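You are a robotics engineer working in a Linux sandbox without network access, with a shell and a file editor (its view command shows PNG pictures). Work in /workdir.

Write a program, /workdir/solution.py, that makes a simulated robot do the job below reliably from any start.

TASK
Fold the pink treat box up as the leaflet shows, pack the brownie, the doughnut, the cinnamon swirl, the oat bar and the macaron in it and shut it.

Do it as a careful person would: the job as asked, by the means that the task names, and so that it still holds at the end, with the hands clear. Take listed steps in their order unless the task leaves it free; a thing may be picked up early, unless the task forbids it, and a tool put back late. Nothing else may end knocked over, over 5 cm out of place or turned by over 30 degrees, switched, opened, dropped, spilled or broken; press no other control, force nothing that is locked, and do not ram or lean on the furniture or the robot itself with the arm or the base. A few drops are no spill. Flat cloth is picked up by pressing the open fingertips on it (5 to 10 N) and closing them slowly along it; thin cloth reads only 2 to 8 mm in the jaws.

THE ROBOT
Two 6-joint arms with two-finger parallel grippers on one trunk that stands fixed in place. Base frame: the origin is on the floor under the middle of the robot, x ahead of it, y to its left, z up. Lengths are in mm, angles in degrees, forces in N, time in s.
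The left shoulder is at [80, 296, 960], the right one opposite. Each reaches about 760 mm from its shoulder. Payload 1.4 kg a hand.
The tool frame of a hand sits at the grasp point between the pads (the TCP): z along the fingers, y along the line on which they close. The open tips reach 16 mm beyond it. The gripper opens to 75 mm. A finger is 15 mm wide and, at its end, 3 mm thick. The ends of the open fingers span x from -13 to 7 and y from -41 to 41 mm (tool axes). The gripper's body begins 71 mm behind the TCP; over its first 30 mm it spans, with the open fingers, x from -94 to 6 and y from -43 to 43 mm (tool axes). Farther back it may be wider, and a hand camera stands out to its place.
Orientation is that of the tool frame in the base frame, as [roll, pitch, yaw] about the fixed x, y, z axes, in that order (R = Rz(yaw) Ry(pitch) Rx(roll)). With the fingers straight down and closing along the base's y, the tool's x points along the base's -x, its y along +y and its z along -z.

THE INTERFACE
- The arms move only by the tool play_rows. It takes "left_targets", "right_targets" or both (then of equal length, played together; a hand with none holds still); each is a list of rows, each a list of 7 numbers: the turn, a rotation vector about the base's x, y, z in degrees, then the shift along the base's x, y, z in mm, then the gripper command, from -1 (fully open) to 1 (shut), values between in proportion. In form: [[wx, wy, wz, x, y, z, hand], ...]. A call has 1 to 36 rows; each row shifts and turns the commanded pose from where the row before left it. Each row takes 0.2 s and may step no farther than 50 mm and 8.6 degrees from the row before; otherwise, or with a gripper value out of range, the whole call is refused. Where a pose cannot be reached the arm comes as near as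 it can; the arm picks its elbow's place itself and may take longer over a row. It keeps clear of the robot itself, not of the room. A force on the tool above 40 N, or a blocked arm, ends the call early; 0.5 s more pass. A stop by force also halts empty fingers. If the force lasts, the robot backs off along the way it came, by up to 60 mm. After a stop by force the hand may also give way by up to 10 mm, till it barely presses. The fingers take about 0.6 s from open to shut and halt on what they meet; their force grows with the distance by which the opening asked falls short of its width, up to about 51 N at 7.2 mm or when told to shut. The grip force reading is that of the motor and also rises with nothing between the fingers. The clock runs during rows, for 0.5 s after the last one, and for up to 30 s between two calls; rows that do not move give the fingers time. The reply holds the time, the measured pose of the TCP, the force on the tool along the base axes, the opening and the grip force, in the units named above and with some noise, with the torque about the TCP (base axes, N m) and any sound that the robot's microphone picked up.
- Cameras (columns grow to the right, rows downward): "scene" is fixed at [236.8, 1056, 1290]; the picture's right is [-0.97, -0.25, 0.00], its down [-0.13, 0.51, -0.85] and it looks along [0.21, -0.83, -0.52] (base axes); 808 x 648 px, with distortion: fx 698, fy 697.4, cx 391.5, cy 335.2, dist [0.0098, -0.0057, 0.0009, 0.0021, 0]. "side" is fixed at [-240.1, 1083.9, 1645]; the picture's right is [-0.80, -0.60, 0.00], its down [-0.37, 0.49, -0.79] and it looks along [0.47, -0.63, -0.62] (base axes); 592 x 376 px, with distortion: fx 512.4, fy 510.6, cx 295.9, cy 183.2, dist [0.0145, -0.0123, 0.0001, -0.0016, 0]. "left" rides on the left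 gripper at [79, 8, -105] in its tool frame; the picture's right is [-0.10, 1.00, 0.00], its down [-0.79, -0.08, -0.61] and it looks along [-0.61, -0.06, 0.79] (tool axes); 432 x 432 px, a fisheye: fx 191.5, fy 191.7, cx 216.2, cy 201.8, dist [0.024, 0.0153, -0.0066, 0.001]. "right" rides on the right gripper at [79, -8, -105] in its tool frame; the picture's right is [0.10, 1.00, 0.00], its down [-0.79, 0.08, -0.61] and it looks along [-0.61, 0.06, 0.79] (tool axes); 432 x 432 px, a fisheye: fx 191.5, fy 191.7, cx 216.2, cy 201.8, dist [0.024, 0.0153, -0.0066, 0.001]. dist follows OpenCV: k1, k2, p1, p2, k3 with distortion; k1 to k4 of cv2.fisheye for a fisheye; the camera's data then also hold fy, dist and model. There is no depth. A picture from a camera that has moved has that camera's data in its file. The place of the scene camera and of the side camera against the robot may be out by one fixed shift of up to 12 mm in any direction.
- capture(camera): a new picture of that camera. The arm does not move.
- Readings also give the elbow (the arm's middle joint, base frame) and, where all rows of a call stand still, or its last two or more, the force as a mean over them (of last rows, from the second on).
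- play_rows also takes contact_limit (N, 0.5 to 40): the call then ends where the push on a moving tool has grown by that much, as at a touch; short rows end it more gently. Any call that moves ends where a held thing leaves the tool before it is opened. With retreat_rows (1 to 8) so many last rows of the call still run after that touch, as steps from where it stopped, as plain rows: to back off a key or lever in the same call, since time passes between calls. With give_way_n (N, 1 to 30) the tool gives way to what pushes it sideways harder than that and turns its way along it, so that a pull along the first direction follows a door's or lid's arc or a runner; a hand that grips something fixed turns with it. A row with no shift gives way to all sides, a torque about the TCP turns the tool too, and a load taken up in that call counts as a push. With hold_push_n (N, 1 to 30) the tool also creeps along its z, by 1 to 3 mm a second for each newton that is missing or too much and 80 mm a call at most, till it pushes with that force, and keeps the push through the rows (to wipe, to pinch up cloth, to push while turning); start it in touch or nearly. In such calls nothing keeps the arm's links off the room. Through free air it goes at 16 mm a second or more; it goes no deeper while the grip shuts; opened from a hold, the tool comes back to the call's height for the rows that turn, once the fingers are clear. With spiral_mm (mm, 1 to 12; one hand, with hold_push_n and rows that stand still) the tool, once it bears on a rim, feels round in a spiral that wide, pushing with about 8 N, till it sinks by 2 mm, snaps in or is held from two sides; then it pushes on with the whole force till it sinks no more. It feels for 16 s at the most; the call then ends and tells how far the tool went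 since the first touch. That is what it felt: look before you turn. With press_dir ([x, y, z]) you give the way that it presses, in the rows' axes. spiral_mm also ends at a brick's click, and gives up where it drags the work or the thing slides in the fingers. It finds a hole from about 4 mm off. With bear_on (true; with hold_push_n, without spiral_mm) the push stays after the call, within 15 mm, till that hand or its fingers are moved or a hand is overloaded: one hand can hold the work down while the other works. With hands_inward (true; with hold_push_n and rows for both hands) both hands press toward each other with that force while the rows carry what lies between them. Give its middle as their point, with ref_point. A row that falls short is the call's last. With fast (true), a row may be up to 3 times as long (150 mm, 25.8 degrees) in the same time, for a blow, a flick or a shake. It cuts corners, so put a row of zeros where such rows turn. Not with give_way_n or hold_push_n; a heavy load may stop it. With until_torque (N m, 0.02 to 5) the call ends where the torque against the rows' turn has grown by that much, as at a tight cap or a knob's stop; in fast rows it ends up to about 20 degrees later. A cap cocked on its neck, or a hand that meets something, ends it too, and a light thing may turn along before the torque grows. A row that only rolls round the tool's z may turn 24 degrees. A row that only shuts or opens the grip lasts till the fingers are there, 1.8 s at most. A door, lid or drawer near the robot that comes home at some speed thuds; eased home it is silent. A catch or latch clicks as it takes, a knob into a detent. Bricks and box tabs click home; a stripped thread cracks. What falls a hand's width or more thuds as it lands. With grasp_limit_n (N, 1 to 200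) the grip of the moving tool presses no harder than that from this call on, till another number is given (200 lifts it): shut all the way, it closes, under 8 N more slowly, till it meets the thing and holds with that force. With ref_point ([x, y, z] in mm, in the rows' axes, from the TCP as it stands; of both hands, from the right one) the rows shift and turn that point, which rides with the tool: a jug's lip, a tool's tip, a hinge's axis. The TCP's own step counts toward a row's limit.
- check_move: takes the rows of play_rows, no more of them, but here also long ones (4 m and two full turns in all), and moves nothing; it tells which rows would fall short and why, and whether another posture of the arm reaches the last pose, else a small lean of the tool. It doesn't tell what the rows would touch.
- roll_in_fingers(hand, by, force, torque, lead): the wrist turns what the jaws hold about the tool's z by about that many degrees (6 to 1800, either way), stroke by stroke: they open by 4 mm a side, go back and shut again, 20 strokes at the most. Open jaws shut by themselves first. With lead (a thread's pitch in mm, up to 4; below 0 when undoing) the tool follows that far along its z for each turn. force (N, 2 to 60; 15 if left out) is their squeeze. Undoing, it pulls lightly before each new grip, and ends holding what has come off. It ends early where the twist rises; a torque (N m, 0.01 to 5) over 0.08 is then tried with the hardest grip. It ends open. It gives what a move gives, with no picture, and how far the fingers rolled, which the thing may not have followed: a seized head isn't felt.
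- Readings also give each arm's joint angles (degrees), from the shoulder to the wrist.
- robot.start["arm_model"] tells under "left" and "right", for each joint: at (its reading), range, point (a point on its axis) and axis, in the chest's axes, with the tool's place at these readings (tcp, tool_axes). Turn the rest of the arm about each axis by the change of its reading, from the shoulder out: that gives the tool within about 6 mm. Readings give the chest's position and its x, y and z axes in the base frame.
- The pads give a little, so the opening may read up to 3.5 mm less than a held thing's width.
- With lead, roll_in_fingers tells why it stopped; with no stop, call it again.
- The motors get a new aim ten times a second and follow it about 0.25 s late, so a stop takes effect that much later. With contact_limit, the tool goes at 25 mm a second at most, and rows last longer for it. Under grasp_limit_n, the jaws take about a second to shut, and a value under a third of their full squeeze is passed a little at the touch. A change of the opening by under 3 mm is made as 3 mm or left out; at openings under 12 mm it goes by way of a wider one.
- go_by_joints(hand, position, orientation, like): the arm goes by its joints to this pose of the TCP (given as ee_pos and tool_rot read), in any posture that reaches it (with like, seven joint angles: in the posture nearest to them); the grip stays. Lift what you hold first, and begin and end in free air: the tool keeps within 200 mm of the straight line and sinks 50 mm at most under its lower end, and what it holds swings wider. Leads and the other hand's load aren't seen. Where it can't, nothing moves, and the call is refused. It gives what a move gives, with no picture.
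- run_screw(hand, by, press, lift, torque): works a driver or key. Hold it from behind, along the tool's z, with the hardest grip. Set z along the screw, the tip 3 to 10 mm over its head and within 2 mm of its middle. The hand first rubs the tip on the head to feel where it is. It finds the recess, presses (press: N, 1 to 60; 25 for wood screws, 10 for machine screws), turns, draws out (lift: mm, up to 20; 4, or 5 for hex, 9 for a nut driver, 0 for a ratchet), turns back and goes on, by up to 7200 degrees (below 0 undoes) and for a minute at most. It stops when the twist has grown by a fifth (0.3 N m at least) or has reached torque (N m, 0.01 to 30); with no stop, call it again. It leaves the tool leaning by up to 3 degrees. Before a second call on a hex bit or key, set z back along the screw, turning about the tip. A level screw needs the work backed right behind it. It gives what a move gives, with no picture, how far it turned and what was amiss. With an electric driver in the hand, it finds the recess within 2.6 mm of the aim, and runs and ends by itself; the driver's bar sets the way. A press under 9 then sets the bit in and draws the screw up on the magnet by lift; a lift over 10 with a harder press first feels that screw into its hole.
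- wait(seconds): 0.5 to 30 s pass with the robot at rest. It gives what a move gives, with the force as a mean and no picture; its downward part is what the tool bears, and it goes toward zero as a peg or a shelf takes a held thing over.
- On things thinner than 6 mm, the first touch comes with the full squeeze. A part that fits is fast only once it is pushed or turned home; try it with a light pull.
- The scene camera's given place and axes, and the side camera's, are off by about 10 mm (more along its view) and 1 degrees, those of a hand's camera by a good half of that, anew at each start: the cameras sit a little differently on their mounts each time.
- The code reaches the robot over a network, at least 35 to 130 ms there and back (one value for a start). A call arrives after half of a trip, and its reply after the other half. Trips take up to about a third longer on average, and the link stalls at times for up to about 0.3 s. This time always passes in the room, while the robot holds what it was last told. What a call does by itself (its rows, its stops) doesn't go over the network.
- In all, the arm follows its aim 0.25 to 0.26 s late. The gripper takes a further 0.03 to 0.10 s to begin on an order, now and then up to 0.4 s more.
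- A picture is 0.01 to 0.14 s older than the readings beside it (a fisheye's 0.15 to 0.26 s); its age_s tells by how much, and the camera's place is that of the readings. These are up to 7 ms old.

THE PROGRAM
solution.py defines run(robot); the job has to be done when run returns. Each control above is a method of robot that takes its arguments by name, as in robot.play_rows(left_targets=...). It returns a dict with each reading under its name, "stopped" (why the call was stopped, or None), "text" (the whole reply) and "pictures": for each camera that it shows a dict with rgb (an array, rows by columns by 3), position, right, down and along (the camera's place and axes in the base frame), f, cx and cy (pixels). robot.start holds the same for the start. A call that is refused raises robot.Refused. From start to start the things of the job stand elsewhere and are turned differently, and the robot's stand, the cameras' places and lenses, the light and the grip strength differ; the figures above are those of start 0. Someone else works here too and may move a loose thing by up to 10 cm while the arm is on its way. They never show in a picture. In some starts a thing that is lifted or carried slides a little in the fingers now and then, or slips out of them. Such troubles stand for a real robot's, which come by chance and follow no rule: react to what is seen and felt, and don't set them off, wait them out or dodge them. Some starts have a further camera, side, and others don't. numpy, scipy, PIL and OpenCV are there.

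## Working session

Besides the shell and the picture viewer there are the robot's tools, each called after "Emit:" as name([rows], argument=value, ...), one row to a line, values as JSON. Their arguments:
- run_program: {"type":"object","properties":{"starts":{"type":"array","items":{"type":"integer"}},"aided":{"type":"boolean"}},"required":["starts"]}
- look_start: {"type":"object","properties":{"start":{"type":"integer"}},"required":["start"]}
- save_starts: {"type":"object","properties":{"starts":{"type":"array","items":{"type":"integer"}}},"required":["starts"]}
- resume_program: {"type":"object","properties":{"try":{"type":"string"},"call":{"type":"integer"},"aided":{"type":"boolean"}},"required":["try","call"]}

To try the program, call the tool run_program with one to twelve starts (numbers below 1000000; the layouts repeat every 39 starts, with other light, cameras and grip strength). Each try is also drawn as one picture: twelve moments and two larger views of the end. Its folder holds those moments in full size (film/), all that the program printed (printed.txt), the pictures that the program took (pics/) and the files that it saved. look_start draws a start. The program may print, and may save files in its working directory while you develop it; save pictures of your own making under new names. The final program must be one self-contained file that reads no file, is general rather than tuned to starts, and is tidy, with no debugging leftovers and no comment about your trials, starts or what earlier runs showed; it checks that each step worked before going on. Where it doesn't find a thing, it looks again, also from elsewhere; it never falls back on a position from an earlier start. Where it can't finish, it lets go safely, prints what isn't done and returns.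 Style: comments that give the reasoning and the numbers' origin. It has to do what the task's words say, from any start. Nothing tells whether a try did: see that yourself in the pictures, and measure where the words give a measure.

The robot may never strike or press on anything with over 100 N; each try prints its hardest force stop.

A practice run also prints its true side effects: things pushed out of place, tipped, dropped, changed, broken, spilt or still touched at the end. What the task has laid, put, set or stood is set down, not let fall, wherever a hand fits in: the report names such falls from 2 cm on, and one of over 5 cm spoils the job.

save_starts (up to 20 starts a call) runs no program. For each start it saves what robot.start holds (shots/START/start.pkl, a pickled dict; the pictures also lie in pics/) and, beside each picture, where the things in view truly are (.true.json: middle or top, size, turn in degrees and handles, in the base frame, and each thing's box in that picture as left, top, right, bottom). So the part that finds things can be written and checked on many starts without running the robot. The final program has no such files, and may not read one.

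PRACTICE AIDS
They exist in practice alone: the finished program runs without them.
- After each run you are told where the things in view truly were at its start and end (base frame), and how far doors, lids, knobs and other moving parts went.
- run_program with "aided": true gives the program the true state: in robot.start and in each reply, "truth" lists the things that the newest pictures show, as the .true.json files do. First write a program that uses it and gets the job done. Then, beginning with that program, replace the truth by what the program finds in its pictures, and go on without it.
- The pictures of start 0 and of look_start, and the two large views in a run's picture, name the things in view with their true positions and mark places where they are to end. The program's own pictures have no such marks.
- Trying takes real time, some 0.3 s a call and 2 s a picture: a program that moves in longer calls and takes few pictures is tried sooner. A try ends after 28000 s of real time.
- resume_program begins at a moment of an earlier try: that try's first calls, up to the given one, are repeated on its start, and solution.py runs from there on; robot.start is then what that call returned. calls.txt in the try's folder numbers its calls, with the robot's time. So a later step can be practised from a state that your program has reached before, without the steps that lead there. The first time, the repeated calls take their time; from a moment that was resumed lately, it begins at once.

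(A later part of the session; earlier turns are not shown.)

```bash
cd /workdir; cat tools/build.py; cat tools/lg; cat dev/inject; ls runs | tail -30
```

```text
"""build.py [final | LAST [RESUME-prefix]]"""
import glob,sys
s=''.join(open(f).read() for f in sorted(glob.glob('/workdir/src/*.py'))); a=sys.argv[1:]
if a!=['final']: s+=open('/workdir/dev/hook.py').read()+f"LAST={a[0] if a else 99}; RESUME={(a[1] if a[1:] else '')!r}\n"
open('/workdir/solution.py','w').write(s); compile(s,'solution.py','exec'); print(s.count('\n'),'lines; longest',max(map(len,s.split('# ====')[0].split('\n'))))
#!/bin/bash
# lg run [step [pattern]] : without step, a summary
cd /workdir/runs; for f in $1*/log.txt; do echo "## ${f%/*}"
if [ -z "$2" ]; then grep -v "^[0-9]*   \|^[0-9]* == \| DONE " $f | cut -c1-150; grep " DONE " $f | tail -1
else awk -v k=$2 '$2=="=="{on=($3==k)} on' $f | grep -v "  t \|withdraw" | grep -E "${3:-.}" | sed 's/^\([0-9]*\)   /\1 /' | cut -c1-150; fi; done
123_start238
123_start239
123_start240
123_start241
124_start242
124_start243
124_start244
124_start245
124_start246
124_start247
124_start248
124_start249
124_start250
124_start251
124_start252
124_start263
125_start1
125_start13
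125_start20
125_start246
125_start27
125_start3
125_start5
125_start9
126_start15
126_start20
126_start22
126_start246
126_start27
126_start33
```

```bash
cd /workdir; cat src/4_arm.py src/5_box.py
```

```text
# ------------------------------------------------------------------------- moving the arms

OPEN = 75.0                         # widest opening of the jaws


class Link:
    """The robot, with its newest readings and the sounds heard so far."""

    def __init__(self, robot):
        self.robot, self.readings, self.sounds = robot, robot.start, ""
        self.food = False                           # whether treats may lie in or over the box
        self.lose_commands()

    def read(self, side):
        turned = Rotation.from_euler("xyz", self.readings[side + "_tool_rot"], degrees=True)
        return pose(turned.as_matrix(), self.readings[side + "_ee_pos"])

    def lose_commands(self):
        """After a stop both arms are commanded to where they are, give or take some millimetres."""
        self.commands, self.adrift = {side: self.read(side) for side in MOUNT}, set(MOUNT)

    def call(self, control, **arguments):
        try:
            reply = getattr(self.robot, control)(**arguments)
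        except self.robot.Refused as refusal:
            raise Stopped(str(refusal)) from refusal
        if "left_ee_pos" in reply:
            self.readings = reply
        self.sounds += str(reply.get("heard", ""))
        return reply

    def capture(self, camera):
        return View(self.call("capture", camera=camera)["pictures"][camera], self.food)

    def wait(self, seconds):
        self.call("wait", seconds=seconds)


class Arm:
    """One arm, moved in true poses by way of its calibration."""

    def __init__(self, link, side):
        self.link, self.side, self.calibration = link, side, Calibration(side)
        self.target, self.opening = self.now, self.gap

    def reading(self, name):
        return self.link.readings[f"{self.side}_{name}"]

    @property
    def read(self):
        return self.link.read(self.side)

    @property
    def now(self):
        return self.calibration.true(self.read)

    @property
    def gap(self):
        return self.reading("finger_gap")

    @property
    def pressing(self):
        """How hard the hand presses down."""
        return self.reading("ft_force")[2]

    def margin(self, T):
        """Positive where the arm can take a pose: the degrees left, with 2 mm counting as one."""
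        q, stretch = solve(self.side, shift(*-self.calibration.foot) @ T)
        q = q - self.calibration.offsets
        return min(*(q - JOINT_MIN), *(JOINT_MAX - q), stretch / 2,
                   trunk_clearance(self.side, forward(self.side, q)) / 2)

    def trim(self, asked, wanted):
        """The next push to ask for: near the trunk the arm is up to twice as stiff as reckoned."""
        return np.clip(asked + np.clip(0.6 * (wanted - self.pressing), -8, 9), -6, wanted + 7)

    def view(self):
        self.link.wait(0.5)                         # a picture is older than the readings beside it
        view = self.link.capture(self.side)
        view.pose = self.calibration.camera(self.read, view.pose)
        return view

    def rows_to(self, target, opening, pace, twirl):
        """The rows that take the commanded pose to a true pose.

        Near full stretch the elbow has to turn much faster, and would set the hand swinging."""
        def remaining():
            return np.r_[rotvec(goal @ inv(command)), (goal - command)[:3, 3]]

        self.target, self.opening = target, opening
        command, goal = self.link.commands[self.side], self.calibration.read(target)
        elbow = abs(joints(self.side, goal)[2] - joints(self.side, command)[2])
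        count = max(1, norm(remaining()[:3]) / twirl, max(norm(remaining()[3:]), 3 * elbow) / pace)
        for left in range(int(np.ceil(count)), 0, -1):
            row = np.round(remaining() / left, 1)           # as the robot rounds them
            command[:] = pose(turn(row[:3]) @ command[:3, :3], command[:3, 3] + row[3:])
            yield np.r_[row, np.clip(1 - 2 * opening / OPEN, -1, 1)].tolist()

    def follow(self, way, pace=25.0, twirl=7.0, squeeze=None):
        """Go through (pose, opening) pairs, by at most pace mm and twirl degrees a row."""
        legs, rows = zip(*[(leg, row) for leg, stop in enumerate(way)
                           for row in self.rows_to(*stop, pace, twirl)])
        limit, gap = {"grasp_limit_n": squeeze} if squeeze else {}, self.gap
        for i in range(0, len(rows), 36):
            reply = self.link.call("play_rows", **{self.side + "_targets": list(rows[i:i + 36])},
                                   **limit)
            why = reply["stopped"] or next((reply[k] for k in reply if "out of reach" in k), None)
            if why:
                self.link.lose_commands()
                # What only yields or slides in the jaws counts as lost too.  The opening tells
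                # whether it is: at once for a treat, and in check_grip for card.
                eased = re.search(r"row (\d+).*held thing left", why)
                if not eased or self.link.food and abs(self.gap - gap) > 2:
                    raise Stopped(f"{self.side} arm: {why}")
                return self.follow(way[legs[:i + int(eased[1])][-1]:], pace, twirl)

    def move(self, target, opening=None, rows=1, **options):
        """Go to a pose, and stay there for the rest of the rows."""
        self.follow([(target, self.opening if opening is None else opening)] * rows, **options)

    def check_grip(self, what, least, most):
        """Wait until the jaws have come to rest, and see that they hold something that thick."""
        for _ in range(6):
            before = self.gap
            self.move(self.target)
            if abs(self.gap - before) < 0.4:
                break
        if not least < self.gap < most:
            raise Stopped(f"the {what} is not between the fingers")

    def above(self, T, height):
        """The pose with the tips over T's at that height, as upright as the reach allows."""
        tips = np.maximum(apply(T, TIP), (-np.inf, -np.inf, TABLE + height))
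        upright = Rotation.align_vectors([-EZ], [T[:3, 2]])[0].as_matrix() @ T[:3, :3]
        outward = bearing(tips - MOUNT[self.side])
        options = [tool_at(hanging(yaw, lean, outward) @ DOWN @ upright, tips)
                   for lean in range(0, 61, 5) for yaw in (0, -8, 8, -16, 16, -30, 30)]
        return max(options, key=lambda option: min(9, self.margin(option)))

    def travel(self, target, opening, height=80, pace=45, squeeze=200):
        """Up to a height over the table, across and down to the target."""
        stations = [self.now, self.above(self.now, height), self.above(target, height), target]
        way = []
        for leg, (a, b) in enumerate(zip(stations, stations[1:])):
            # Turning joint by joint never crosses a limit; the tips are kept on their line.
            qa, qb = joints(self.side, a), joints(self.side, b)
            for k in np.linspace(0, 1, int(np.abs(qb - qa).max() / 7.5) + 2)[1:]:
                T = forward(self.side, qa + k * (qb - qa))
                off = apply((1 - k) * a + k * b - T, TIP)
                T = shift(*(np.maximum(off, 0) * EZ if leg == 1 else off)) @ T
                short = 10 - trunk_clearance(self.side, self.calibration.read(T))
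                way.append((shift(np.clip(short, 0, 40) * (k < 1), 0, 0) @ T,
                            opening if leg else self.opening))
        self.follow(way, pace, 8.3, squeeze)

    def park(self):
        """Out of the way of the other arm and of the cameras."""
        rest = vec(320, 440, 950) if self.side == "left" else vec(300, -400, 930)
        if norm(apply(self.now, TIP) - rest) > 30:
            self.travel(tool_at(hanging(), rest), OPEN, 150)

    def anchor(self):
        """In free air, make the commanded pose known again: rows only ever add to it.

        A stop shifts it, and so may a long, hard push."""
        if self.side in self.link.adrift or norm((self.now - self.target)[:3, 3]) > 3:
            here = self.calibration.read(self.now)
            angles = Rotation.from_matrix(here[:3, :3]).as_euler("xyz", degrees=True)
            self.link.call("go_by_joints", hand=self.side, position=here[:3, 3].tolist(),
                           orientation=angles.tolist(), like=self.reading("joint angles"))
            self.link.commands[self.side] = here
            self.link.adrift.discard(self.side)

    def withdraw(self):
        """Let go, back out along the fingers and move away from the other hand."""
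        aside = shift(0, np.sign(MOUNT[self.side][1] - self.now[1, 3]) * 70, 0)
        for _ in range(3):
            with suppress(Stopped):
                if apply(self.now, TIP)[2] < TABLE + 110:
                    gap = OPEN if self.gap > 1 else 0
                    self.move(self.now @ shift(0, 0, -4), gap, rows=3, squeeze=200)
                    self.move(shift(0, 0, 25) @ self.now @ shift(0, 0, -45), pace=12)
                self.move(self.above(aside @ self.now, 130))
                return self.anchor()
            with suppress(Stopped):
                self.anchor()



# ----------------------------------------------------------------- keeping track of the box

class Box:
    """What is known of the box: where it stands and how far its hinges are bent."""

    def __init__(self, link, place):
        self.link, self.pose, self.angles = link, place, dict(FLAT)
        self.ranges, self.cameras = {}, {}

    def expect(self, hinges):
        """Tell what a move should have left hinges at, and their bounds: {name: (at, low, high)}."""
        self.angles.update({name: hinge[0] for name, hinge in hinges.items()})
        self.ranges = {name: hinge[1:] for name, hinge in hinges.items()}

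    def check(self, name, least):
        if self.angles[name] < least:
            raise Stopped(f"the {name} stands at only {self.angles[name]:.0f} degrees")
        self.ranges = {}

    @property
    def place(self):
        return place_of(self.pose)

    def register(self, camera):
        """Correct a fixed camera's pose by the flat blank, which the left hand has measured."""
        view = self.link.capture(camera)
        near = fit_area([view], self.pose, FLAT, {})[0]
        seen = view.fit_outline(near, FLAT, (1, 1, 1, 15, 15, 15), {}, (8, 5, 3, 3))[0]
        view.pose = self.cameras[camera] = self.pose @ inv(seen) @ view.pose
        return view

    def fixed_views(self):
        views = [self.link.capture(camera) for camera in self.cameras]
        for view, T in zip(views, self.cameras.values()):
            view.pose = T
        return views

    def search(self, view):
        """Find the box anew, in a hand's view and those of the fixed cameras."""
        views = [view, *self.fixed_views()]
        fits = [fit_area(views, self.pose @ planar(0, 0, yaw), self.angles, self.ranges)
                for yaw in (0, -35, 35)]
        self.pose, self.angles, _ = max(fits, key=lambda fit: fit[2])

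    def look(self, arm):
        """Measure the box from a hand.  Gives how far it has moved at the fingertips."""
        view, tips = arm.view(), apply(arm.now, TIP)
        before = apply(inv(self.pose), tips)
        for last in (False, True):
            seen, angles, count = view.track(self.pose, self.angles, self.ranges)
            if view.agreement(seen, angles) > 0.85:
                break
            if last:
                raise Stopped("the box does not look as it should")
            self.search(view)
        local = apply(inv(seen), tips)
        moved = norm((local - before)[:2])
        if count > 50 or moved > 12:                # a view with few edges can only confirm
            # The box stands level; what tilt the fit has is taken out about the fingertips.
            self.pose = planar(*tips[:2], yaw_of(seen), TABLE) @ shift(*-local[:2], 0)
        self.angles = angles
        return moved

    def approach(self, arm, target, opening, height=80):
        """Go to target(), a pose near the box, looking on the way: it may have been moved."""
        for _ in range(3):
            if arm.margin(target()) < -6:
                raise Stopped("the box is out of reach")
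            if apart(arm.now, target()) > 70:       # a longer way may cross the 57 mm high walls
                height = max(height, 80)
            arm.travel(arm.above(target(), height), opening, height)
            arm.anchor()
            if self.look(arm) < 25:
                arm.travel(target(), opening, height)
                if self.look(arm) < 12:
                    return
        raise Stopped("the box does not stay in its place")


class Room:
    """Where on the table the box may go."""

    CELL = 5

    def __init__(self, views, blank):
        """The first of the views is that of the parked left hand."""
        grids = [top_view(view, np.maximum(view.table, view.pink * view.silhouette(blank, FLAT)),
                          TABLE, self.CELL) for view in views]
        _, x, y = grids[0]
        free = np.uint8(np.max([grid[0] for grid in grids], axis=0) > 0.5)
        free = cv2.morphologyEx(free, cv2.MORPH_CLOSE, np.ones((5, 5)))
        # From elsewhere than over the near edge, its green face would pass for part of the top.
        self.corner, self.edge = vec(x[0, 0], y[0, 0]), x[0, np.argmax(grids[0][0].mean(axis=0) > 0.3)]
        free[x < self.edge + 10] = 1                # card may stand out over the near edge
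        self.clearance = self.CELL * (cv2.distanceTransform(free, cv2.DIST_L2, 3)
                                      - cv2.distanceTransform(1 - free, cv2.DIST_L2, 3))

    def crowding(self, places, angles):
        """For each (x, y, yaw) of the box, by how much it falls short of 20 mm of clearance."""
        if angles["front wall"] > 40:               # it then stands over the board and the treats
            angles = {**angles, "front wall": 85}
        outline = np.concatenate([apply(T, CORNERS[n]) for n, T in panel_poses(angles).items()])
        points = np.array([apply(planar(*place), outline)[:, :2] for place in places])
        return (20 - sample(self.clearance, (points - self.corner) / self.CELL).min(axis=1)).clip(0)

    def place(self, angles, least_y, spot=None):
        """A free (x, y, yaw) near the right arm, with the whole base on the table.

        Between x = 370 and 405 the left arm reaches all hinges.  Given a spot of the blank, it is
        one where a fingertip can be pressed on the table there instead: past the table's edge,
        and past x = 280, for nearer to the trunk the force readings are too coarse."""
        xs = np.maximum(np.arange(370, 406 if spot is None else 476, 5), self.edge + 108)
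        ys = np.arange(least_y, 340, 10)
        places = np.array(list(itertools.product(xs, ys, (0, -5, 5, -10))))
        cost = np.abs(places - (385, least_y, 0)) @ (0.2, 0.15, 0.5) + self.crowding(places, angles)
        if spot is not None:
            out = vec(*(apply(planar(*place), spot)[0] for place in places))
            cost += 2 * (max(280, self.edge + 20) - out).clip(0)
        return places[np.argmin(cost)]

    def route(self, start, goal, angles):
        """Places from start to goal, bowed aside as far as is needed to miss the other things."""
        k = np.linspace(0, 1, 13)[:, None]
        routes = {(x, y, 0): start + k * (goal - start) + 4 * k * (1 - k) * (x, y, 0)
                  for x in (0, -20, 20) for y in (0, -20, 20, 40, 60)}
        return routes[min(routes, key=lambda bow: norm(bow) / 10
                          + norm(self.crowding(routes[bow], angles)))]
```

```bash
cd /workdir; cat src/6_fold.py
```

```text
# ------------------------------------------------------------------------- folding a flap

PAD = vec(-3, 0, 16)                # the middle of the fingers' ends, which span x = -13 to 7
ONE_LAYER = (1.2, 5)                # bounds of the opening with card in the jaws; it reads 2.4


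class Hinge:
    """Poses for one arm in the upright plane across a hinge of the box.

    u runs outward from the hinge and z up from the table.  The jaws close along u.  lean swings
    the fingers outward in that plane; cant swings them sideways, which only serves the reach.
    The hand's way round and its cant are chosen so that the given (lean, u, z) are in reach."""

    def __init__(self, box, arm, point, leaves, needed, cants=(0,)):
        self.box, self.arm, self.frame = box, arm, planar(*point, leaves)

        def ease(choice):
            self.way_round, self.cant = choice
            return min(8, *(arm.margin(self.at(*n)) for n in needed)) - abs(self.cant) / 10

        self.ease = ease(max(itertools.product((1, -1), cants), key=ease))

    def inner(self, gap):
        """The tip of the finger on the box's side, in the tool frame."""
        return TIP + EY * self.way_round * (gap / 2 + 1)

    def outer(self, gap):
        return TIP - EY * self.way_round * gap / 2

    def at(self, lean, u, z, point=TIP, press=0.0, pull=0.0):
        """The pose with that point of the tool at (u, z), pressing down and pulling inward."""
        R = turn(EY, -lean) @ turn(EX, self.cant) @ hanging(90 * self.way_round)
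        frame = self.box.pose @ self.frame
        # The links bend by 0.2 mm per newton, which the joints do not show.
        T = frame @ tool_at(R, (u, 0, z - 0.2 * press), point)
        force = frame[:3, :3] @ (-pull, 0, -press)
        return loaded(self.arm.side, T, force, point) if press or pull else T

    def where(self, point):
        """(u, z) of a point of the tool."""
        return apply(inv(self.box.pose @ self.frame) @ self.arm.now, point)[::2]

    def approach(self, lean, u, z, point, opening, height=80):
        self.box.approach(self.arm, lambda: self.at(lean, u, z, point), opening, height)


class Flap(Hinge):
    """A panel that lies on the table, and the hand that folds it up."""

    # Where on its hinge each flap is worked, and how wide it is there.
    SPOTS = {"right side": (96.5, 0, 53.5), "left side": (-96.5, 0, 53.5),
             "inner wall": (-20, -139, 51.5), "flap": (0, 280, 44),
             "right wing": (92, 215, 45), "left wing": (-92, 215, 45)}

    def __init__(self, box, arm, name):
        self.name, (*point, self.width) = name, self.SPOTS[name]
        super().__init__(box, arm, point, PANELS[name][2],
                         [(-6, 25, 25), (46, 15, 22), (47, -25, 25), (0, 0, 45)])

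    @property
    def angle(self):
        return self.box.angles[self.name]

    @property
    def edge(self):
        return apply(self.frame, (self.width, 0, 0))

    def expect(self, angle, low, high):
        self.box.expect({self.name: (angle, low, high)})

    def stroke(self, top, squeeze, height):
        """Bend the flap up by about top degrees; tells whether its edge was held to the end.

        One fingertip pins the card just inside the hinge, the other pad bites on the flap's cut
        edge, and the hand rolls over the pinning tip."""
        arm, width, gap = self.arm, self.width, self.width + 10
        outer = self.outer(gap)
        self.approach(-6, width + 5, 25, outer, gap, height)
        while top > 32 and arm.margin(self.at(top, -15, CARD, self.inner(width))) < 3:
            top -= 1
        arm.follow([(self.at(-6, width + u, z, outer), gap)
                    for u, z in ((5, 4), (5, -0.7), (-6, -0.7))], pace=6)
        # That has nudged the blank along, so its edge is now known to lie at the fingertip.
        nudged = shift(min(0, self.where(outer)[0] - width + 0.5), 0, 0)
        self.box.pose = self.box.pose @ self.frame @ nudged @ inv(self.frame)
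        press = 3
        for pull in (2, 5, 6):
            press = arm.trim(press, 27)
            arm.move(self.at(-3.5, width - 1, 0, outer, press, pull), pace=6)
        u = self.where(self.inner(gap))[0]
        arm.move(self.at(-2.5, u + 3, CARD, self.inner(gap - 3), press, 6), gap - 25, rows=3,
                 twirl=2, squeeze=squeeze)
        pin = self.inner(arm.gap)
        u = self.where(pin)[0]
        for leans in np.array_split(np.arange(0, top + 1, 2.3), top // 15):
            press = arm.trim(press, 26 if leans[0] < 30 else 19)
            arm.follow([(self.at(lean, u, CARD, pin, press, 6), gap - 25) for lean in leans],
                       twirl=5)
        held, gap = arm.reading("gripper_force") > 6, arm.gap
        u, z = self.where(self.inner(gap))
        z = max(CARD, z)
        arm.follow([(self.at(top, u, z, self.inner(gap), 4), gap + 3)]
                   + [(self.at(top, u - back, z + up, self.inner(gap + wider), press), gap + wider)
                      for wider, back, up, press in ((8, 0, 0, 2), (14, 0, 1, 0), (20, 3, 5, 0),
                                                     (20, 5, 12, 0))], pace=12)
        return held

    def lift(self):
        """Raise the flap's edge far enough for a finger to get behind it."""
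        height = 80
        for _ in range(6):
            fresh = self.angle < 5          # an unbroken crease lets the edge slip early anyway
            try:
                held = self.stroke(*((32, 15) if fresh else (46, 20)), height) and not fresh
                height = 30
            except Stopped as why:
                if "force" not in str(why):
                    raise
                self.arm.withdraw()
                held, height = False, 80
            self.expect(28 if held else 14, 5, 40)
            self.box.look(self.arm)
            if not fresh and self.angle > (16 if held else 22):
                return
        raise Stopped(f"the {self.name} does not come up")

    def pinch(self):
        """Shut the jaws on the raised flap while rising, which levers it upright."""
        arm, width, angle = self.arm, self.width, self.angle
        edge_u, edge_z = width * polar(angle) + (0, CARD / 2)
        depth = min(24, edge_z - 5)                 # how far up the outer pad the edge lies
        gap, z = max(30, edge_u + 14), edge_z - depth
        self.approach(0, edge_u + 7, edge_z + 2 if angle < 40 else width + 12, self.outer(gap), gap,
                      25 if angle < 40 else 80)
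        self.expect(max(angle, 45), 0, 95)
        arm.move(self.at(0, edge_u + 7, z, self.outer(gap)))
        angles = np.arange(angle, 91)
        spans = (depth * cos(angles) + CARD) / sin(angles)  # the jaws' opening at each angle
        way = []
        for span in np.r_[np.arange(spans[0], 6, -4), CARD]:
            a = np.interp(-span, -spans, angles)
            # At first the hinge is pressed on the table, whose friction helps the edge to bite.
            u, z = width * polar(a) + (CARD / 2, np.interp(a, (35, 65), (-1.5, 2.5)) - depth)
            way += [(self.at(0, u, z, self.outer(span)), span - 4 if span > 15 else 0)] * 2
        arm.follow(way[:1] * 2, pace=4, squeeze=25)
        arm.follow(way, pace=8)
        arm.check_grip(self.name, *ONE_LAYER)

    def overfold(self, top, seconds):
        """Turn the held flap about its hinge to top degrees, let the crease set, and let go."""
        arm, hinge = self.arm, TIP + EZ * (self.where(TIP)[1] - CARD)
        u = self.where(hinge)[0]
        arm.follow([(self.at(lean, u, CARD / 2, hinge), 0) for lean in np.linspace(0, top - 90, 9)])
        arm.check_grip(self.name, *ONE_LAYER)
        if seconds:
            arm.link.wait(seconds)
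        arm.follow([(self.at(lean, u, 2, hinge), 0) for lean in np.linspace(top - 90, -3, 8)]
                   + [(self.at(-3, u, z, hinge), 40) for z in (2, 2, 45)], twirl=8.3, squeeze=200)
        # A crease keeps 0.51 of its greatest angle, and 0.59 if that was held for 6 s.
        self.expect(top * (0.51 + 0.033 * seconds ** 0.5), 20, 95)
        self.box.look(arm)

    def flatten(self, top):
        """Press the standing flap far over: one finger pins its parent, the other one pushes."""
        arm, width, start, press = self.arm, self.width, self.angle, 16
        pin = self.inner(OPEN)
        self.approach(0, -42, width + 15, pin, OPEN, width + 15)
        arm.follow([(self.at(1, -42, 8, pin), OPEN)]
                   + [(self.at(2, -42, CARD, pin, k * press), OPEN) for k in (0, 0.4, 0.7, 1)],
                   pace=12)
        u = self.where(pin)[0]

        def pushing(angle):
            touch = 22 * polar(angle) + CARD / 2 * polar(angle - 90) - (u, CARD / 2)
            edge = touch + (width - 22) * polar(angle)
            lean = bearing(touch) * np.clip(0.1 + (angle - start) / 40, 0.1, 1)
            gap = min(OPEN, touch @ polar(lean) - 2, edge @ polar(lean) - 2)
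            return loaded(arm.side, self.at(lean, u, CARD, self.inner(gap), press),
                          EZ * min(0, 7 * cos(angle)), self.outer(gap)), gap

        self.expect(90, 50, 110)
        arm.follow([pushing(angle) for angle in np.linspace(start, top, 28)], squeeze=18)
        arm.link.wait(6)
        arm.follow([pushing(angle) for angle in np.linspace(top, start, 16)]
                   + [(self.at(2, u, CARD, pin, k * press), OPEN) for k in (0.6, 0.3, 0)]
                   + [(self.at(0, u, width + 25, pin), OPEN)])
        self.box.look(arm)


def fold_ear(box, arm, name):
    """Take an ear by its upper edge and swing it far in, pressing the box down meanwhile."""
    side, (sx, sy) = PANELS[name][0], np.sign(PANELS[name][1])
    top = 155                                       # springs back to about 85

    def grip(angle, way_round, up=0.0, wall=84.0):
        along, inward = way_round * EY, -sx * EX
        R = np.column_stack([along, np.cross(inward, along), inward])
        # The fingers widen toward their -x, and have to miss the side wall at the end.
        spot = (sx * (124.5 + up), sy * (126.7 if way_round == sy else 115.7), CARD / 2)
        ear = panel_poses({**FLAT, side: 84, name: angle})[name]
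        return box.pose @ shift(sx * 40 * (cos(wall) - cos(84)), 0, 0) @ ear @ tool_at(R, spot, PAD)

    def pressed(angle):
        return loaded(arm.side, grip(angle, way), -EZ * np.interp(angle, (20, 90), (7, 10)), 0 * EZ)

    way = max((1, -1), key=lambda w: min(arm.margin(grip(angle, w))
                                         for angle in np.linspace(0, top, 12)))
    box.approach(arm, lambda: grip(box.angles[name], way, 40, box.angles[side]), 40)
    start = box.angles[name]
    arm.follow([(grip(start, way, 0, box.angles[side]), 40), (grip(start, way), 0)], squeeze=30)
    arm.check_grip(name, *ONE_LAYER)
    box.expect({name: (85, 0, 95), side: (box.angles[side], 65, 90)})
    arm.follow([(pressed(angle), 0) for angle in np.linspace(start, top, 21)], twirl=8.3)
    arm.check_grip(name, *ONE_LAYER)
    arm.link.wait(3)
    arm.follow([(grip(angle, way), 0) for angle in np.linspace(top, 88, 9)]
               + [(grip(88, way, up), 30) for up in (0, 0, 55)], twirl=8.3, squeeze=200)
    box.look(arm)
```

```bash
cd /workdir; cat src/7_walls.py; cat dev/hook.py
```

```text
# ---------------------------------------------------------------- the front and back walls

CANTS = (0, 5, 10, 15, 20, 25, 30, 35)
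THREE_LAYERS = (6, 12)              # the double wall with an ear in it reads 8.2 mm in the jaws


def pin_base(box, arm):
    """Hold the box down in the middle of its base, with the hand leaning toward the lid."""
    def spot(z):
        return box.pose @ tool_at(hanging(0, 25, -90), (5, 15, z))

    box.approach(arm, lambda: spot(60), 0, 115)
    arm.follow([(spot(8), 0)] + [(loaded(arm.side, spot(CARD - 0.2 * press), -press * EZ), 0)
                                 for press in np.linspace(0, 18, 5)], pace=12)


def on_inner_wall(front, inner, r=38):
    """(u, z) of a point r along the inner wall, from the two walls' angles to the table."""
    return 60 * polar(front) + r * polar(inner) + (0, CARD / 2)


def raise_front_wall(box, arm):
    """Reach under the inner wall's raised edge and swing the front wall up."""
    hinge = Hinge(box, arm, (-10, -79), -90, [(-15, 122, 7), (-35, -20, 90)], CANTS)
    tip = hinge.inner(0) - 3 * EX
    low = 6 + 10 * sin(hinge.cant)
    hinge.approach(-15, 122, 45, tip, 0)
    box.expect({"front wall": (49, 0, 54), "inner wall": (25, 0, 35)})
    arm.follow([(hinge.at(*spot, tip), 0) for spot in
                ((-15, 121, low), (-30, 101, low), (-35, 92, 22), (-35, 68, 32))], pace=10)
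    arc = [r * polar(a) for a, r in ((35, 74), (45, 74), (55, 75), (65, 82), (75, 88), (85, 91),
                                     (95, 91), (105, 88), (112, 85))]
    arm.follow([(hinge.at(-35, *p, tip), 0) for p in arc])
    arm.link.wait(3)
    back = [on_inner_wall(*angles) for angles in ((80, 128), (65, 104), (50, 80), (35, 50))]
    arm.follow([(hinge.at(-35, *p, tip), 0) for p in back + [(95, 75)]], pace=15)
    box.look(arm)


def roll_inner_wall(hinge):
    """Push the inner wall up, over the ears and down, and pinch it against the front wall."""
    box, arm = hinge.box, hinge.arm
    front, bend = box.angles["front wall"], box.angles["wall top"] + box.angles["inner wall"]

    def pushing(lean, front, inner, gap, force):
        """The inner fingertip pushing square on the inner wall."""
        return hinge.at(lean, *on_inner_wall(front, inner), hinge.inner(gap), -force * cos(inner),
                        force * sin(inner)), gap

    if bend < 70:
        hinge.approach(-35, *(on_inner_wall(front, front + bend) + 22 * polar(front + bend - 90)),
                       hinge.inner(0), 0, 115)
        # The creases are alike, so the inner wall bends about half as far as the front wall.  The
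        # jaws open on the way, so that the outer finger comes down outside.
        way = [pushing(lean, f, f + max(bend, b), gap, force) for lean, f, b, gap, force in (
            (-35, front, 0, 0, 0), (-35, 60, 35, 0, 1), (-35, 70, 40, 0, 1.5), (-30, 80, 50, 0, 2),
            (-20, 87, 63, 20, 2), (-10, 88, 84, 60, 4), (0, 88, 102, 70, 6)) if f >= front]
    else:
        # Rolled once before, it lies too flat for that: the outer finger raises the front wall.
        outer = hinge.outer(41)
        hinge.approach(-40, *(48 * polar(front) + (22, 0)), outer, 41, 115)
        way = [(hinge.at(lean, *(48 * polar(f) + (2, 0)), outer), 41)
               for lean, f in ((-40, front), (-40, 70), (-30, 82), (-15, 90))]
        way.append(pushing(0, 90, 200, 41, 6))
    # What the walls spring back to if they have to be let go.
    box.expect({"front wall": (51, 25, 92), "wall top": (28, 5, 40), "inner wall": (74, 15, 95)})
    arm.follow(way, pace=6, twirl=4)
    for _ in range(22):                             # the creases yield slowly
        u, z = hinge.where(hinge.inner(arm.gap))
        inner = 180 + bearing((-u - 2, 60 - z))
        if inner > 242:
            break
        u, z = (-2, 60) + 38 * polar(inner + 2)
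        gap = min(70, 25 - u)
        force = (box.pose @ hinge.frame)[:3, :3] @ (-8 * sin(inner), 0, 20 * cos(inner))
        arm.move(loaded(arm.side, hinge.at(0, u, z, hinge.inner(gap)), force, hinge.inner(gap)),
                 gap, rows=10, pace=6, twirl=4)
    if inner < 235:
        raise Stopped("the inner wall does not go down")
    arm.move(hinge.at(0, -11, 22), 28, rows=6, pace=6, twirl=4)
    for squeeze in (200, 200, 16):
        for u, gap in ((-6, 18), (-3, 0)):
            arm.move(hinge.at(0, u, 17), gap, rows=6, pace=6, twirl=4, squeeze=squeeze)
        arm.check_grip("double wall", *THREE_LAYERS)
        # Enough to keep the tabs over their slots against the creases' 9 N; much more would hold
        # the inner wall up.  The jaws may leave out so small a change, and then grip anew.
        arm.move(hinge.at(0, -3, 19), rows=3, squeeze=16)
        if arm.reading("gripper_force") < 28:
            break


def let_front_wall_go(hinge):
    """Leave along the inner wall's arc, since it springs open unless its tabs are in."""
    hinge.arm.follow([(hinge.at(0, *spot, hinge.inner(gap)), gap) for *spot, gap in (
        (-13, 22, 20), (-20, 26, 36), (-30, 35, 60), (-38, 55, OPEN), (-32, 75, OPEN),
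        (-20, 95, OPEN), (-10, 125, OPEN))], pace=12, squeeze=200)


def press_wall_top(box, arm, x, y, holder=None):
    """Press the rolled front wall down, so that its tabs go into the slots of the base.

    The hand that holds it, at the hinge holder, helps.  Tells whether the fingers stayed on top."""
    def spot(z, lean):
        return box.pose @ tool_at(turn(EY, lean[0]) @ hanging(-90, lean[1], -90), (x, y, z), PAD)

    def pressing(press):
        return loaded(arm.side, spot(60 - press / 4, lean), -press * EZ, PAD), 0

    # Away from the other hand as far as it can, and else upright.
    lean = max(itertools.product(np.linspace(x / 5, 0, 4), (0, 6, 12, 18)),
               key=lambda lean: min(5, arm.margin(spot(78, lean))))
    box.approach(arm, lambda: spot(78, lean), 0, 85)
    press = 20
    arm.follow([pressing(p) for p in np.linspace(0, press, 14)], pace=8)
    for helping in (5, 10, 15, 18, 18):
        on_top = apply(arm.now, PAD)[2] > TABLE + 45
        if on_top:
            press = arm.trim(press, 31)             # the tabs go home at about 29 N
            arm.follow([pressing(press)] * 6, pace=3, twirl=1)
            if holder:
                holder.arm.move(holder.at(0, -3, 19, press=helping), rows=3, pace=4, twirl=2)
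    if holder:
        holder.arm.move(holder.at(0, *holder.where(TIP), press=3), pace=6, twirl=3)
    arm.follow([pressing(press / 2), pressing(0)] * int(on_top) + [(spot(85, lean), 0)], pace=10)
    arm.link.adrift.update(MOUNT)
    return on_top


def crease_back_wall(box, arm):
    """Tip the box up by its front wall: the table holds the lid, so the back wall's hinge bends."""
    top = 72

    def held(angle, height=14):
        return angle, *(154.7 * polar(angle) + (height - CARD / 2) * polar(angle + 90)
                        + (0, CARD / 2))

    hinge = Hinge(box, arm, (-55, 79), -90, [held(a) for a in np.linspace(0, top, 7)], CANTS)
    hinge.approach(*held(0, 75), TIP, 35, 85)
    arm.follow([(hinge.at(*held(0)), gap) for gap in (35, 0)], squeeze=40)
    arm.check_grip("front wall", *THREE_LAYERS)
    arm.follow([(hinge.at(*held(angle)), 0) for angle in np.linspace(0, top, 17)])
    arm.link.wait(4)
    arm.follow([(hinge.at(*held(angle)), 0) for angle in np.linspace(top, 0, 15)]
               + [(hinge.at(*held(0, height)), 35) for height in (14, 14, 14, 85)])
    box.angles["back wall"] = 28



# ======================================================================= DEV ONLY (logging)
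import sys, pickle, glob, os, traceback, time
np.set_printoptions(precision=0, suppress=True, linewidth=250)
SH = {n: ''.join(w[0] for w in n.split()).upper() for n in PANELS}; SH.update({'lid': 'LID', 'flap': 'FL'})
TN = {n: 'pink treat box ' + {'flap': 'lid flap', 'left wing': 'left lid wing', 'right wing': 'right lid wing'}.get(n, n) for n in PANELS}
class D: truth = {}; calls = 0; job = None; last = {}; views = []; t = 0
_print = print
class Failed(Exception): pass
def log(*a):
    with open('log.txt', 'a') as f: _print(f'{D.t:.0f}', *a, file=f)
def print(*a): log('PRINT', *a); _print(*a)
def f0(v, n=0): return ','.join(f'{x:.{n}f}' for x in v)
def tplace():
    b = D.truth.get('pink treat box'); return vec(*b['centre'][:2], b['yaw']) if b else None
def tstate():
    if not D.truth: return ''
    b = D.truth['pink treat box']; s = f"| {f0(tplace())}" + (f" z{b['centre'][2]:.0f}" if b['centre'][2] > 742.5 else '')
    for n in PANELS:
        a = D.truth.get(TN[n], {}).get('now')
        if a is not None and abs(a - D.last.get(n, 0)) >= 2: s += f' {SH[n]}={a:.0f}'; D.last[n] = a
    return s
def caller():
    f = sys._getframe(2)
    while f.f_code.co_name in ('move', 'travel', 'approach', 'check_grip', '_follow', '_look', 'look', '<lambda>'): f = f.f_back
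    return f'{f.f_code.co_name}+{f.f_lineno - f.f_code.co_firstlineno}'
_call = Link.call
def call(self, control, **kw):
    D.calls += 1; r = _call(self, control, **kw); D.t = r.get('time', D.t)
    D.truth.update({t['name']: t for t in r.get('truth') or []})
    for k, v in r.items():
        if not (k.startswith(('left_', 'right_', 'chest', 'stop')) or 'joints allow' in k or k in ('text', 'time', 'truth', 'pictures', 'arm_model', 'taken')): log('  !', k, ':', str(v)[:200])
    return r
Link.call = call
_fol = Arm.follow
def _follow(self, way, *a, **kw):
    try: _fol(self, way, *a, **kw)
    finally:
        B = D.job.box.pose if D.job.box else np.eye(4); tr = sys._getframe(1).f_code.co_name == 'travel'
        m = min(self.margin(T) for T, _ in way)
        log(('  t ' if tr else '  m ') + self.side[0], caller(), f'p{f0(apply(inv(B) @ self.now, TIP))} e{f0(B[:3, :3].T @ apply(self.now - way[-1][0], TIP))} F{f0(B[:3, :3].T @ self.reading("ft_force"))} g{self.gap:.1f}/{self.reading("gripper_force"):.0f}' + (f' m{m:.0f}' if m < 1 else ''), tstate())
Arm.follow = _follow
_tr = View.track
def track(self, box, angles, ranges, *a):
    r = _tr(self, box, angles, ranges, *a); D.fit = (r[2], self.agreement(r[0], r[1]), r[0][2, 3] - TABLE)
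    D.views.append(dict(t=D.t, png=cv2.imencode('.png', self.data['rgb'])[1], data={k: v for k, v in self.data.items() if k != 'rgb'}, pose=self.pose, box=box, angles=dict(angles), ranges=ranges, result=(r[0], dict(r[1]), r[2]), truth=dict(D.truth)))
    return r
View.track = track
_lk = Box.look
def _look(self, arm):
    d = -1; ranges = self.ranges
    try: d = _lk(self, arm); return d
    finally:
        log('  look', arm.side[0], caller(), f'#{len(D.views) - 1} d{d:.0f} n{D.fit[0]} a{D.fit[1]:.2f} z{D.fit[2]:.1f}', 'err ' + f0(self.place - tplace(), 1) if D.truth else f0(self.place),
            *[f"{SH[n]}={self.angles[n]:.0f}" + (f"({D.truth[TN[n]]['now']:.0f})" if TN[n] in D.truth else '') for n in ranges or {}])
Box.look = _look
def terr(t):
    g = D.truth.get(t.name)
    if t.pose is None: return t.name[0] + '-'
    return t.name[0] + (f0(t.pose[:3, 3] - g['centre'] + (0, 0, t.height / 2)) + (f"/{(yaw_of(t.pose) - g['yaw'] + t.symmetry / 2) % t.symmetry - t.symmetry / 2:.0f}" if len(t.half) > 1 else '') if g else f0(t.pose[:3, 3]))
_fit = Sight.fit; D.q = {}
def fit_(self, t, *a): r = _fit(self, t, *a); D.q[t.name] = r[1]; return r
Sight.fit = fit_
_up = Packer.update
def update_(self, sight, treats, *a):
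    r = _up(self, sight, treats, *a); log('  treats', f'c{D.calls}', *[f'{terr(t)}({"+" if t in r else "?"}{D.q[t.name]:.2f})' for t in treats]); return r
Packer.update = update_
DROPS = []
D.sights = []
_si = Sight.__init__
def si_(self, arm, ignored=()):
    _si(self, arm, ignored); P = D.job.packer
    D.sights.append(dict(t=D.t, png=cv2.imencode('.png', self.view.data['rgb'])[1], data={k: v for k, v in self.view.data.items() if k != 'rgb'}, pose=self.view.pose, now=arm.now, gap=arm.gap, ignored=[(t.name, t.pose) for t in ignored], board=P.board, box=P.box.pose, truth=dict(D.truth)))
Sight.__init__ = si_
_sv = Packer.survey
def sv_(self):
    _sv(self); g = D.truth.get('serving board'); log('  board', f0(place_of(self.board)), f0([*g['centre'][:2], g['yaw']]) if g else '')
    if D.t > TMAX: raise Failed('time')
Packer.survey = sv_
TMAX = 1e9
_put = Packer.put
def put_(self, treat, arm, grip, goal):
    if treat.name in DROPS and self.in_box(apply(self.box.pose, goal[:3, 3])):
        DROPS.remove(treat.name); arm.travel(shift(6, -8, 70) @ self.box.pose @ self.release(treat, arm, grip, goal)[1], 0, 92, pace=25, squeeze=GENTLE)
        arm.move(arm.target, OPEN, rows=4); raise Stopped('TEST drop')
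    return _put(self, treat, arm, grip, goal)
Packer.put = put_
def inbox():
    if not D.truth: return ''
    B = inv(planar(*tplace(), TABLE))
    return ' '.join(f"{n[0]}({f0(apply(B, D.truth[n]['centre']))}/{D.truth[n]['yaw'] - tplace()[2]:.0f})" for n in TREATS if n in D.truth and abs(apply(B, D.truth[n]['centre'])[1]) < 85)
INJECT = os.path.exists('/workdir/dev/inject')
D.fault = None; D.events = 0
def event(kind):
    if D.fault and D.fault[0] == kind:
        D.events += 1
        if D.events == D.fault[1]:
            D.fault = None; f = sys._getframe(2)
            while f.f_code.co_name in ('approach', '<lambda>'): f = f.f_back
            raise Stopped(f'TEST {kind} {f.f_code.co_name}+{f.f_lineno - f.f_code.co_firstlineno}')
_cg = Arm.check_grip
def check_grip(self, *a): _cg(self, *a); event('grip')
Arm.check_grip = check_grip
_lk2 = Box.look
def look(self, arm): d = _lk2(self, arm); event('look'); return d
Box.look = look
_pinch = Flap.pinch; D.missed = set()
def pinch(self):
    if INJECT and self.name == 'right wing' and self.name not in D.missed and self.angle < 40:
        D.missed.add(self.name); u, z = self.width * polar(self.angle); o = self.outer(70)
        self.approach(0, u + 7, z + 4, o, 70, 25); self.expect(45, 0, 95)
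        self.arm.follow([(self.at(0, a, 6, o), 70) for a in (u + 7, u - 35)], pace=8); raise Stopped('TEST missed pinch')
    _pinch(self)
Flap.pinch = pinch
def run(robot):
    job = D.job = Job(robot); first = 0; D.t = robot.start['time']
    D.truth.update({t['name']: t for t in robot.start.get('truth') or []})
    D.spare = False
    key = lambda r: np.r_[r['left_ee_pos'], r['right_ee_pos'], r['time'] / 20]
    if D.t > 1:
        S = min((pickle.load(open(f, 'rb')) for f in glob.glob(f'/workdir/runs/{RESUME}*/state*.pkl')), key=lambda S: norm(S['key'] - key(robot.start)))
        first, D.calls, D.truth = S['i'], S['calls'], {**S['truth'], **D.truth} if D.truth else {}; job.box = Box(job.link, None); job.room = Room.__new__(Room); job.room.__dict__ = S['room']; job.box.__dict__.update(S['box'])
        for a in (job.left, job.right): x, job.link.commands[a.side], a.opening = S[a.side]; job.link.adrift = set(); a.calibration = Calibration(a.side, x)
        job.__dict__.update(S.get('extra', {}))
        if S.get('packer'):
            def mkt(d): t = Treat(d['name']); t.pose = d['pose']; return t
            P = job.packer = Packer(job.box, job.room, job.left, job.right); P.board = S['packer'][0]; P.waiting, P.packed = ([mkt(d) for d in l] for l in S['packer'][1:]); P.packed = {t: inv(job.box.pose) @ t.pose for t in P.packed}; job.link.food = True
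    try:
        for i, step in list(enumerate(job.steps()))[first:LAST]:
            if i:
                job.link.wait(0.5); job.packer and job.packer.others(None)
                pickle.dump(dict(i=i, calls=D.calls, truth=D.truth, key=key(job.link.readings), room=job.room.__dict__, box={k: v for k, v in job.box.__dict__.items() if k != 'link'},
                    extra={k: v for k, v in job.__dict__.items() if k not in ('link', 'left', 'right', 'box', 'room', 'packer')},
                    packer=job.packer and (job.packer.board, [t.__dict__ for t in job.packer.waiting], [t.__dict__ for t in job.packer.packed]),
                    **{a.side: (np.r_[a.calibration.offsets, a.calibration.foot, a.calibration.camera_error], job.link.commands[a.side], a.opening) for a in (job.left, job.right)}), open(f'state{i}.pkl', 'wb'))
            log(f'== {i} {step[0]} (call {D.calls})')
            rng = np.random.default_rng([i, int(abs(robot.start['left_ee_pos'][0]) * 10), int(abs(robot.start['right_ee_pos'][1]) * 10)]); D.events = 0; D.fault = None
            if INJECT and not D.spare and i not in (0, 2) and not 15 <= i < 20 and rng.random() < 0.6:
                D.fault = ('grip', rng.integers(1, 4)) if rng.random() < 0.5 and i not in (4, 9, 20) else ('look', rng.integers(2, 12 if i in (1, 3, 11, 12, 13) else 7))
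            if INJECT and i == 20: D.fault = ('look', rng.integers(5, 7))
            if INJECT and i == 4: D.fault = ('look', 6)
            if not job.attempt(*step): raise Failed(step[0])
            log('DONE', step[0], *[f"{SH[n]}={D.truth[TN[n]]['now']:.0f}" for n in PANELS if TN[n] in D.truth and abs(D.truth[TN[n]]['now']) > 2], f0(job.box.place), inbox())
        log('FINISHED')
    except Exception as e:
        print('FAIL', traceback.format_exc() if not isinstance(e, Failed) else e)
    pickle.dump(D.views, open('views.pkl', 'wb')); pickle.dump(D.sights, open('sights.pkl', 'wb'))
```

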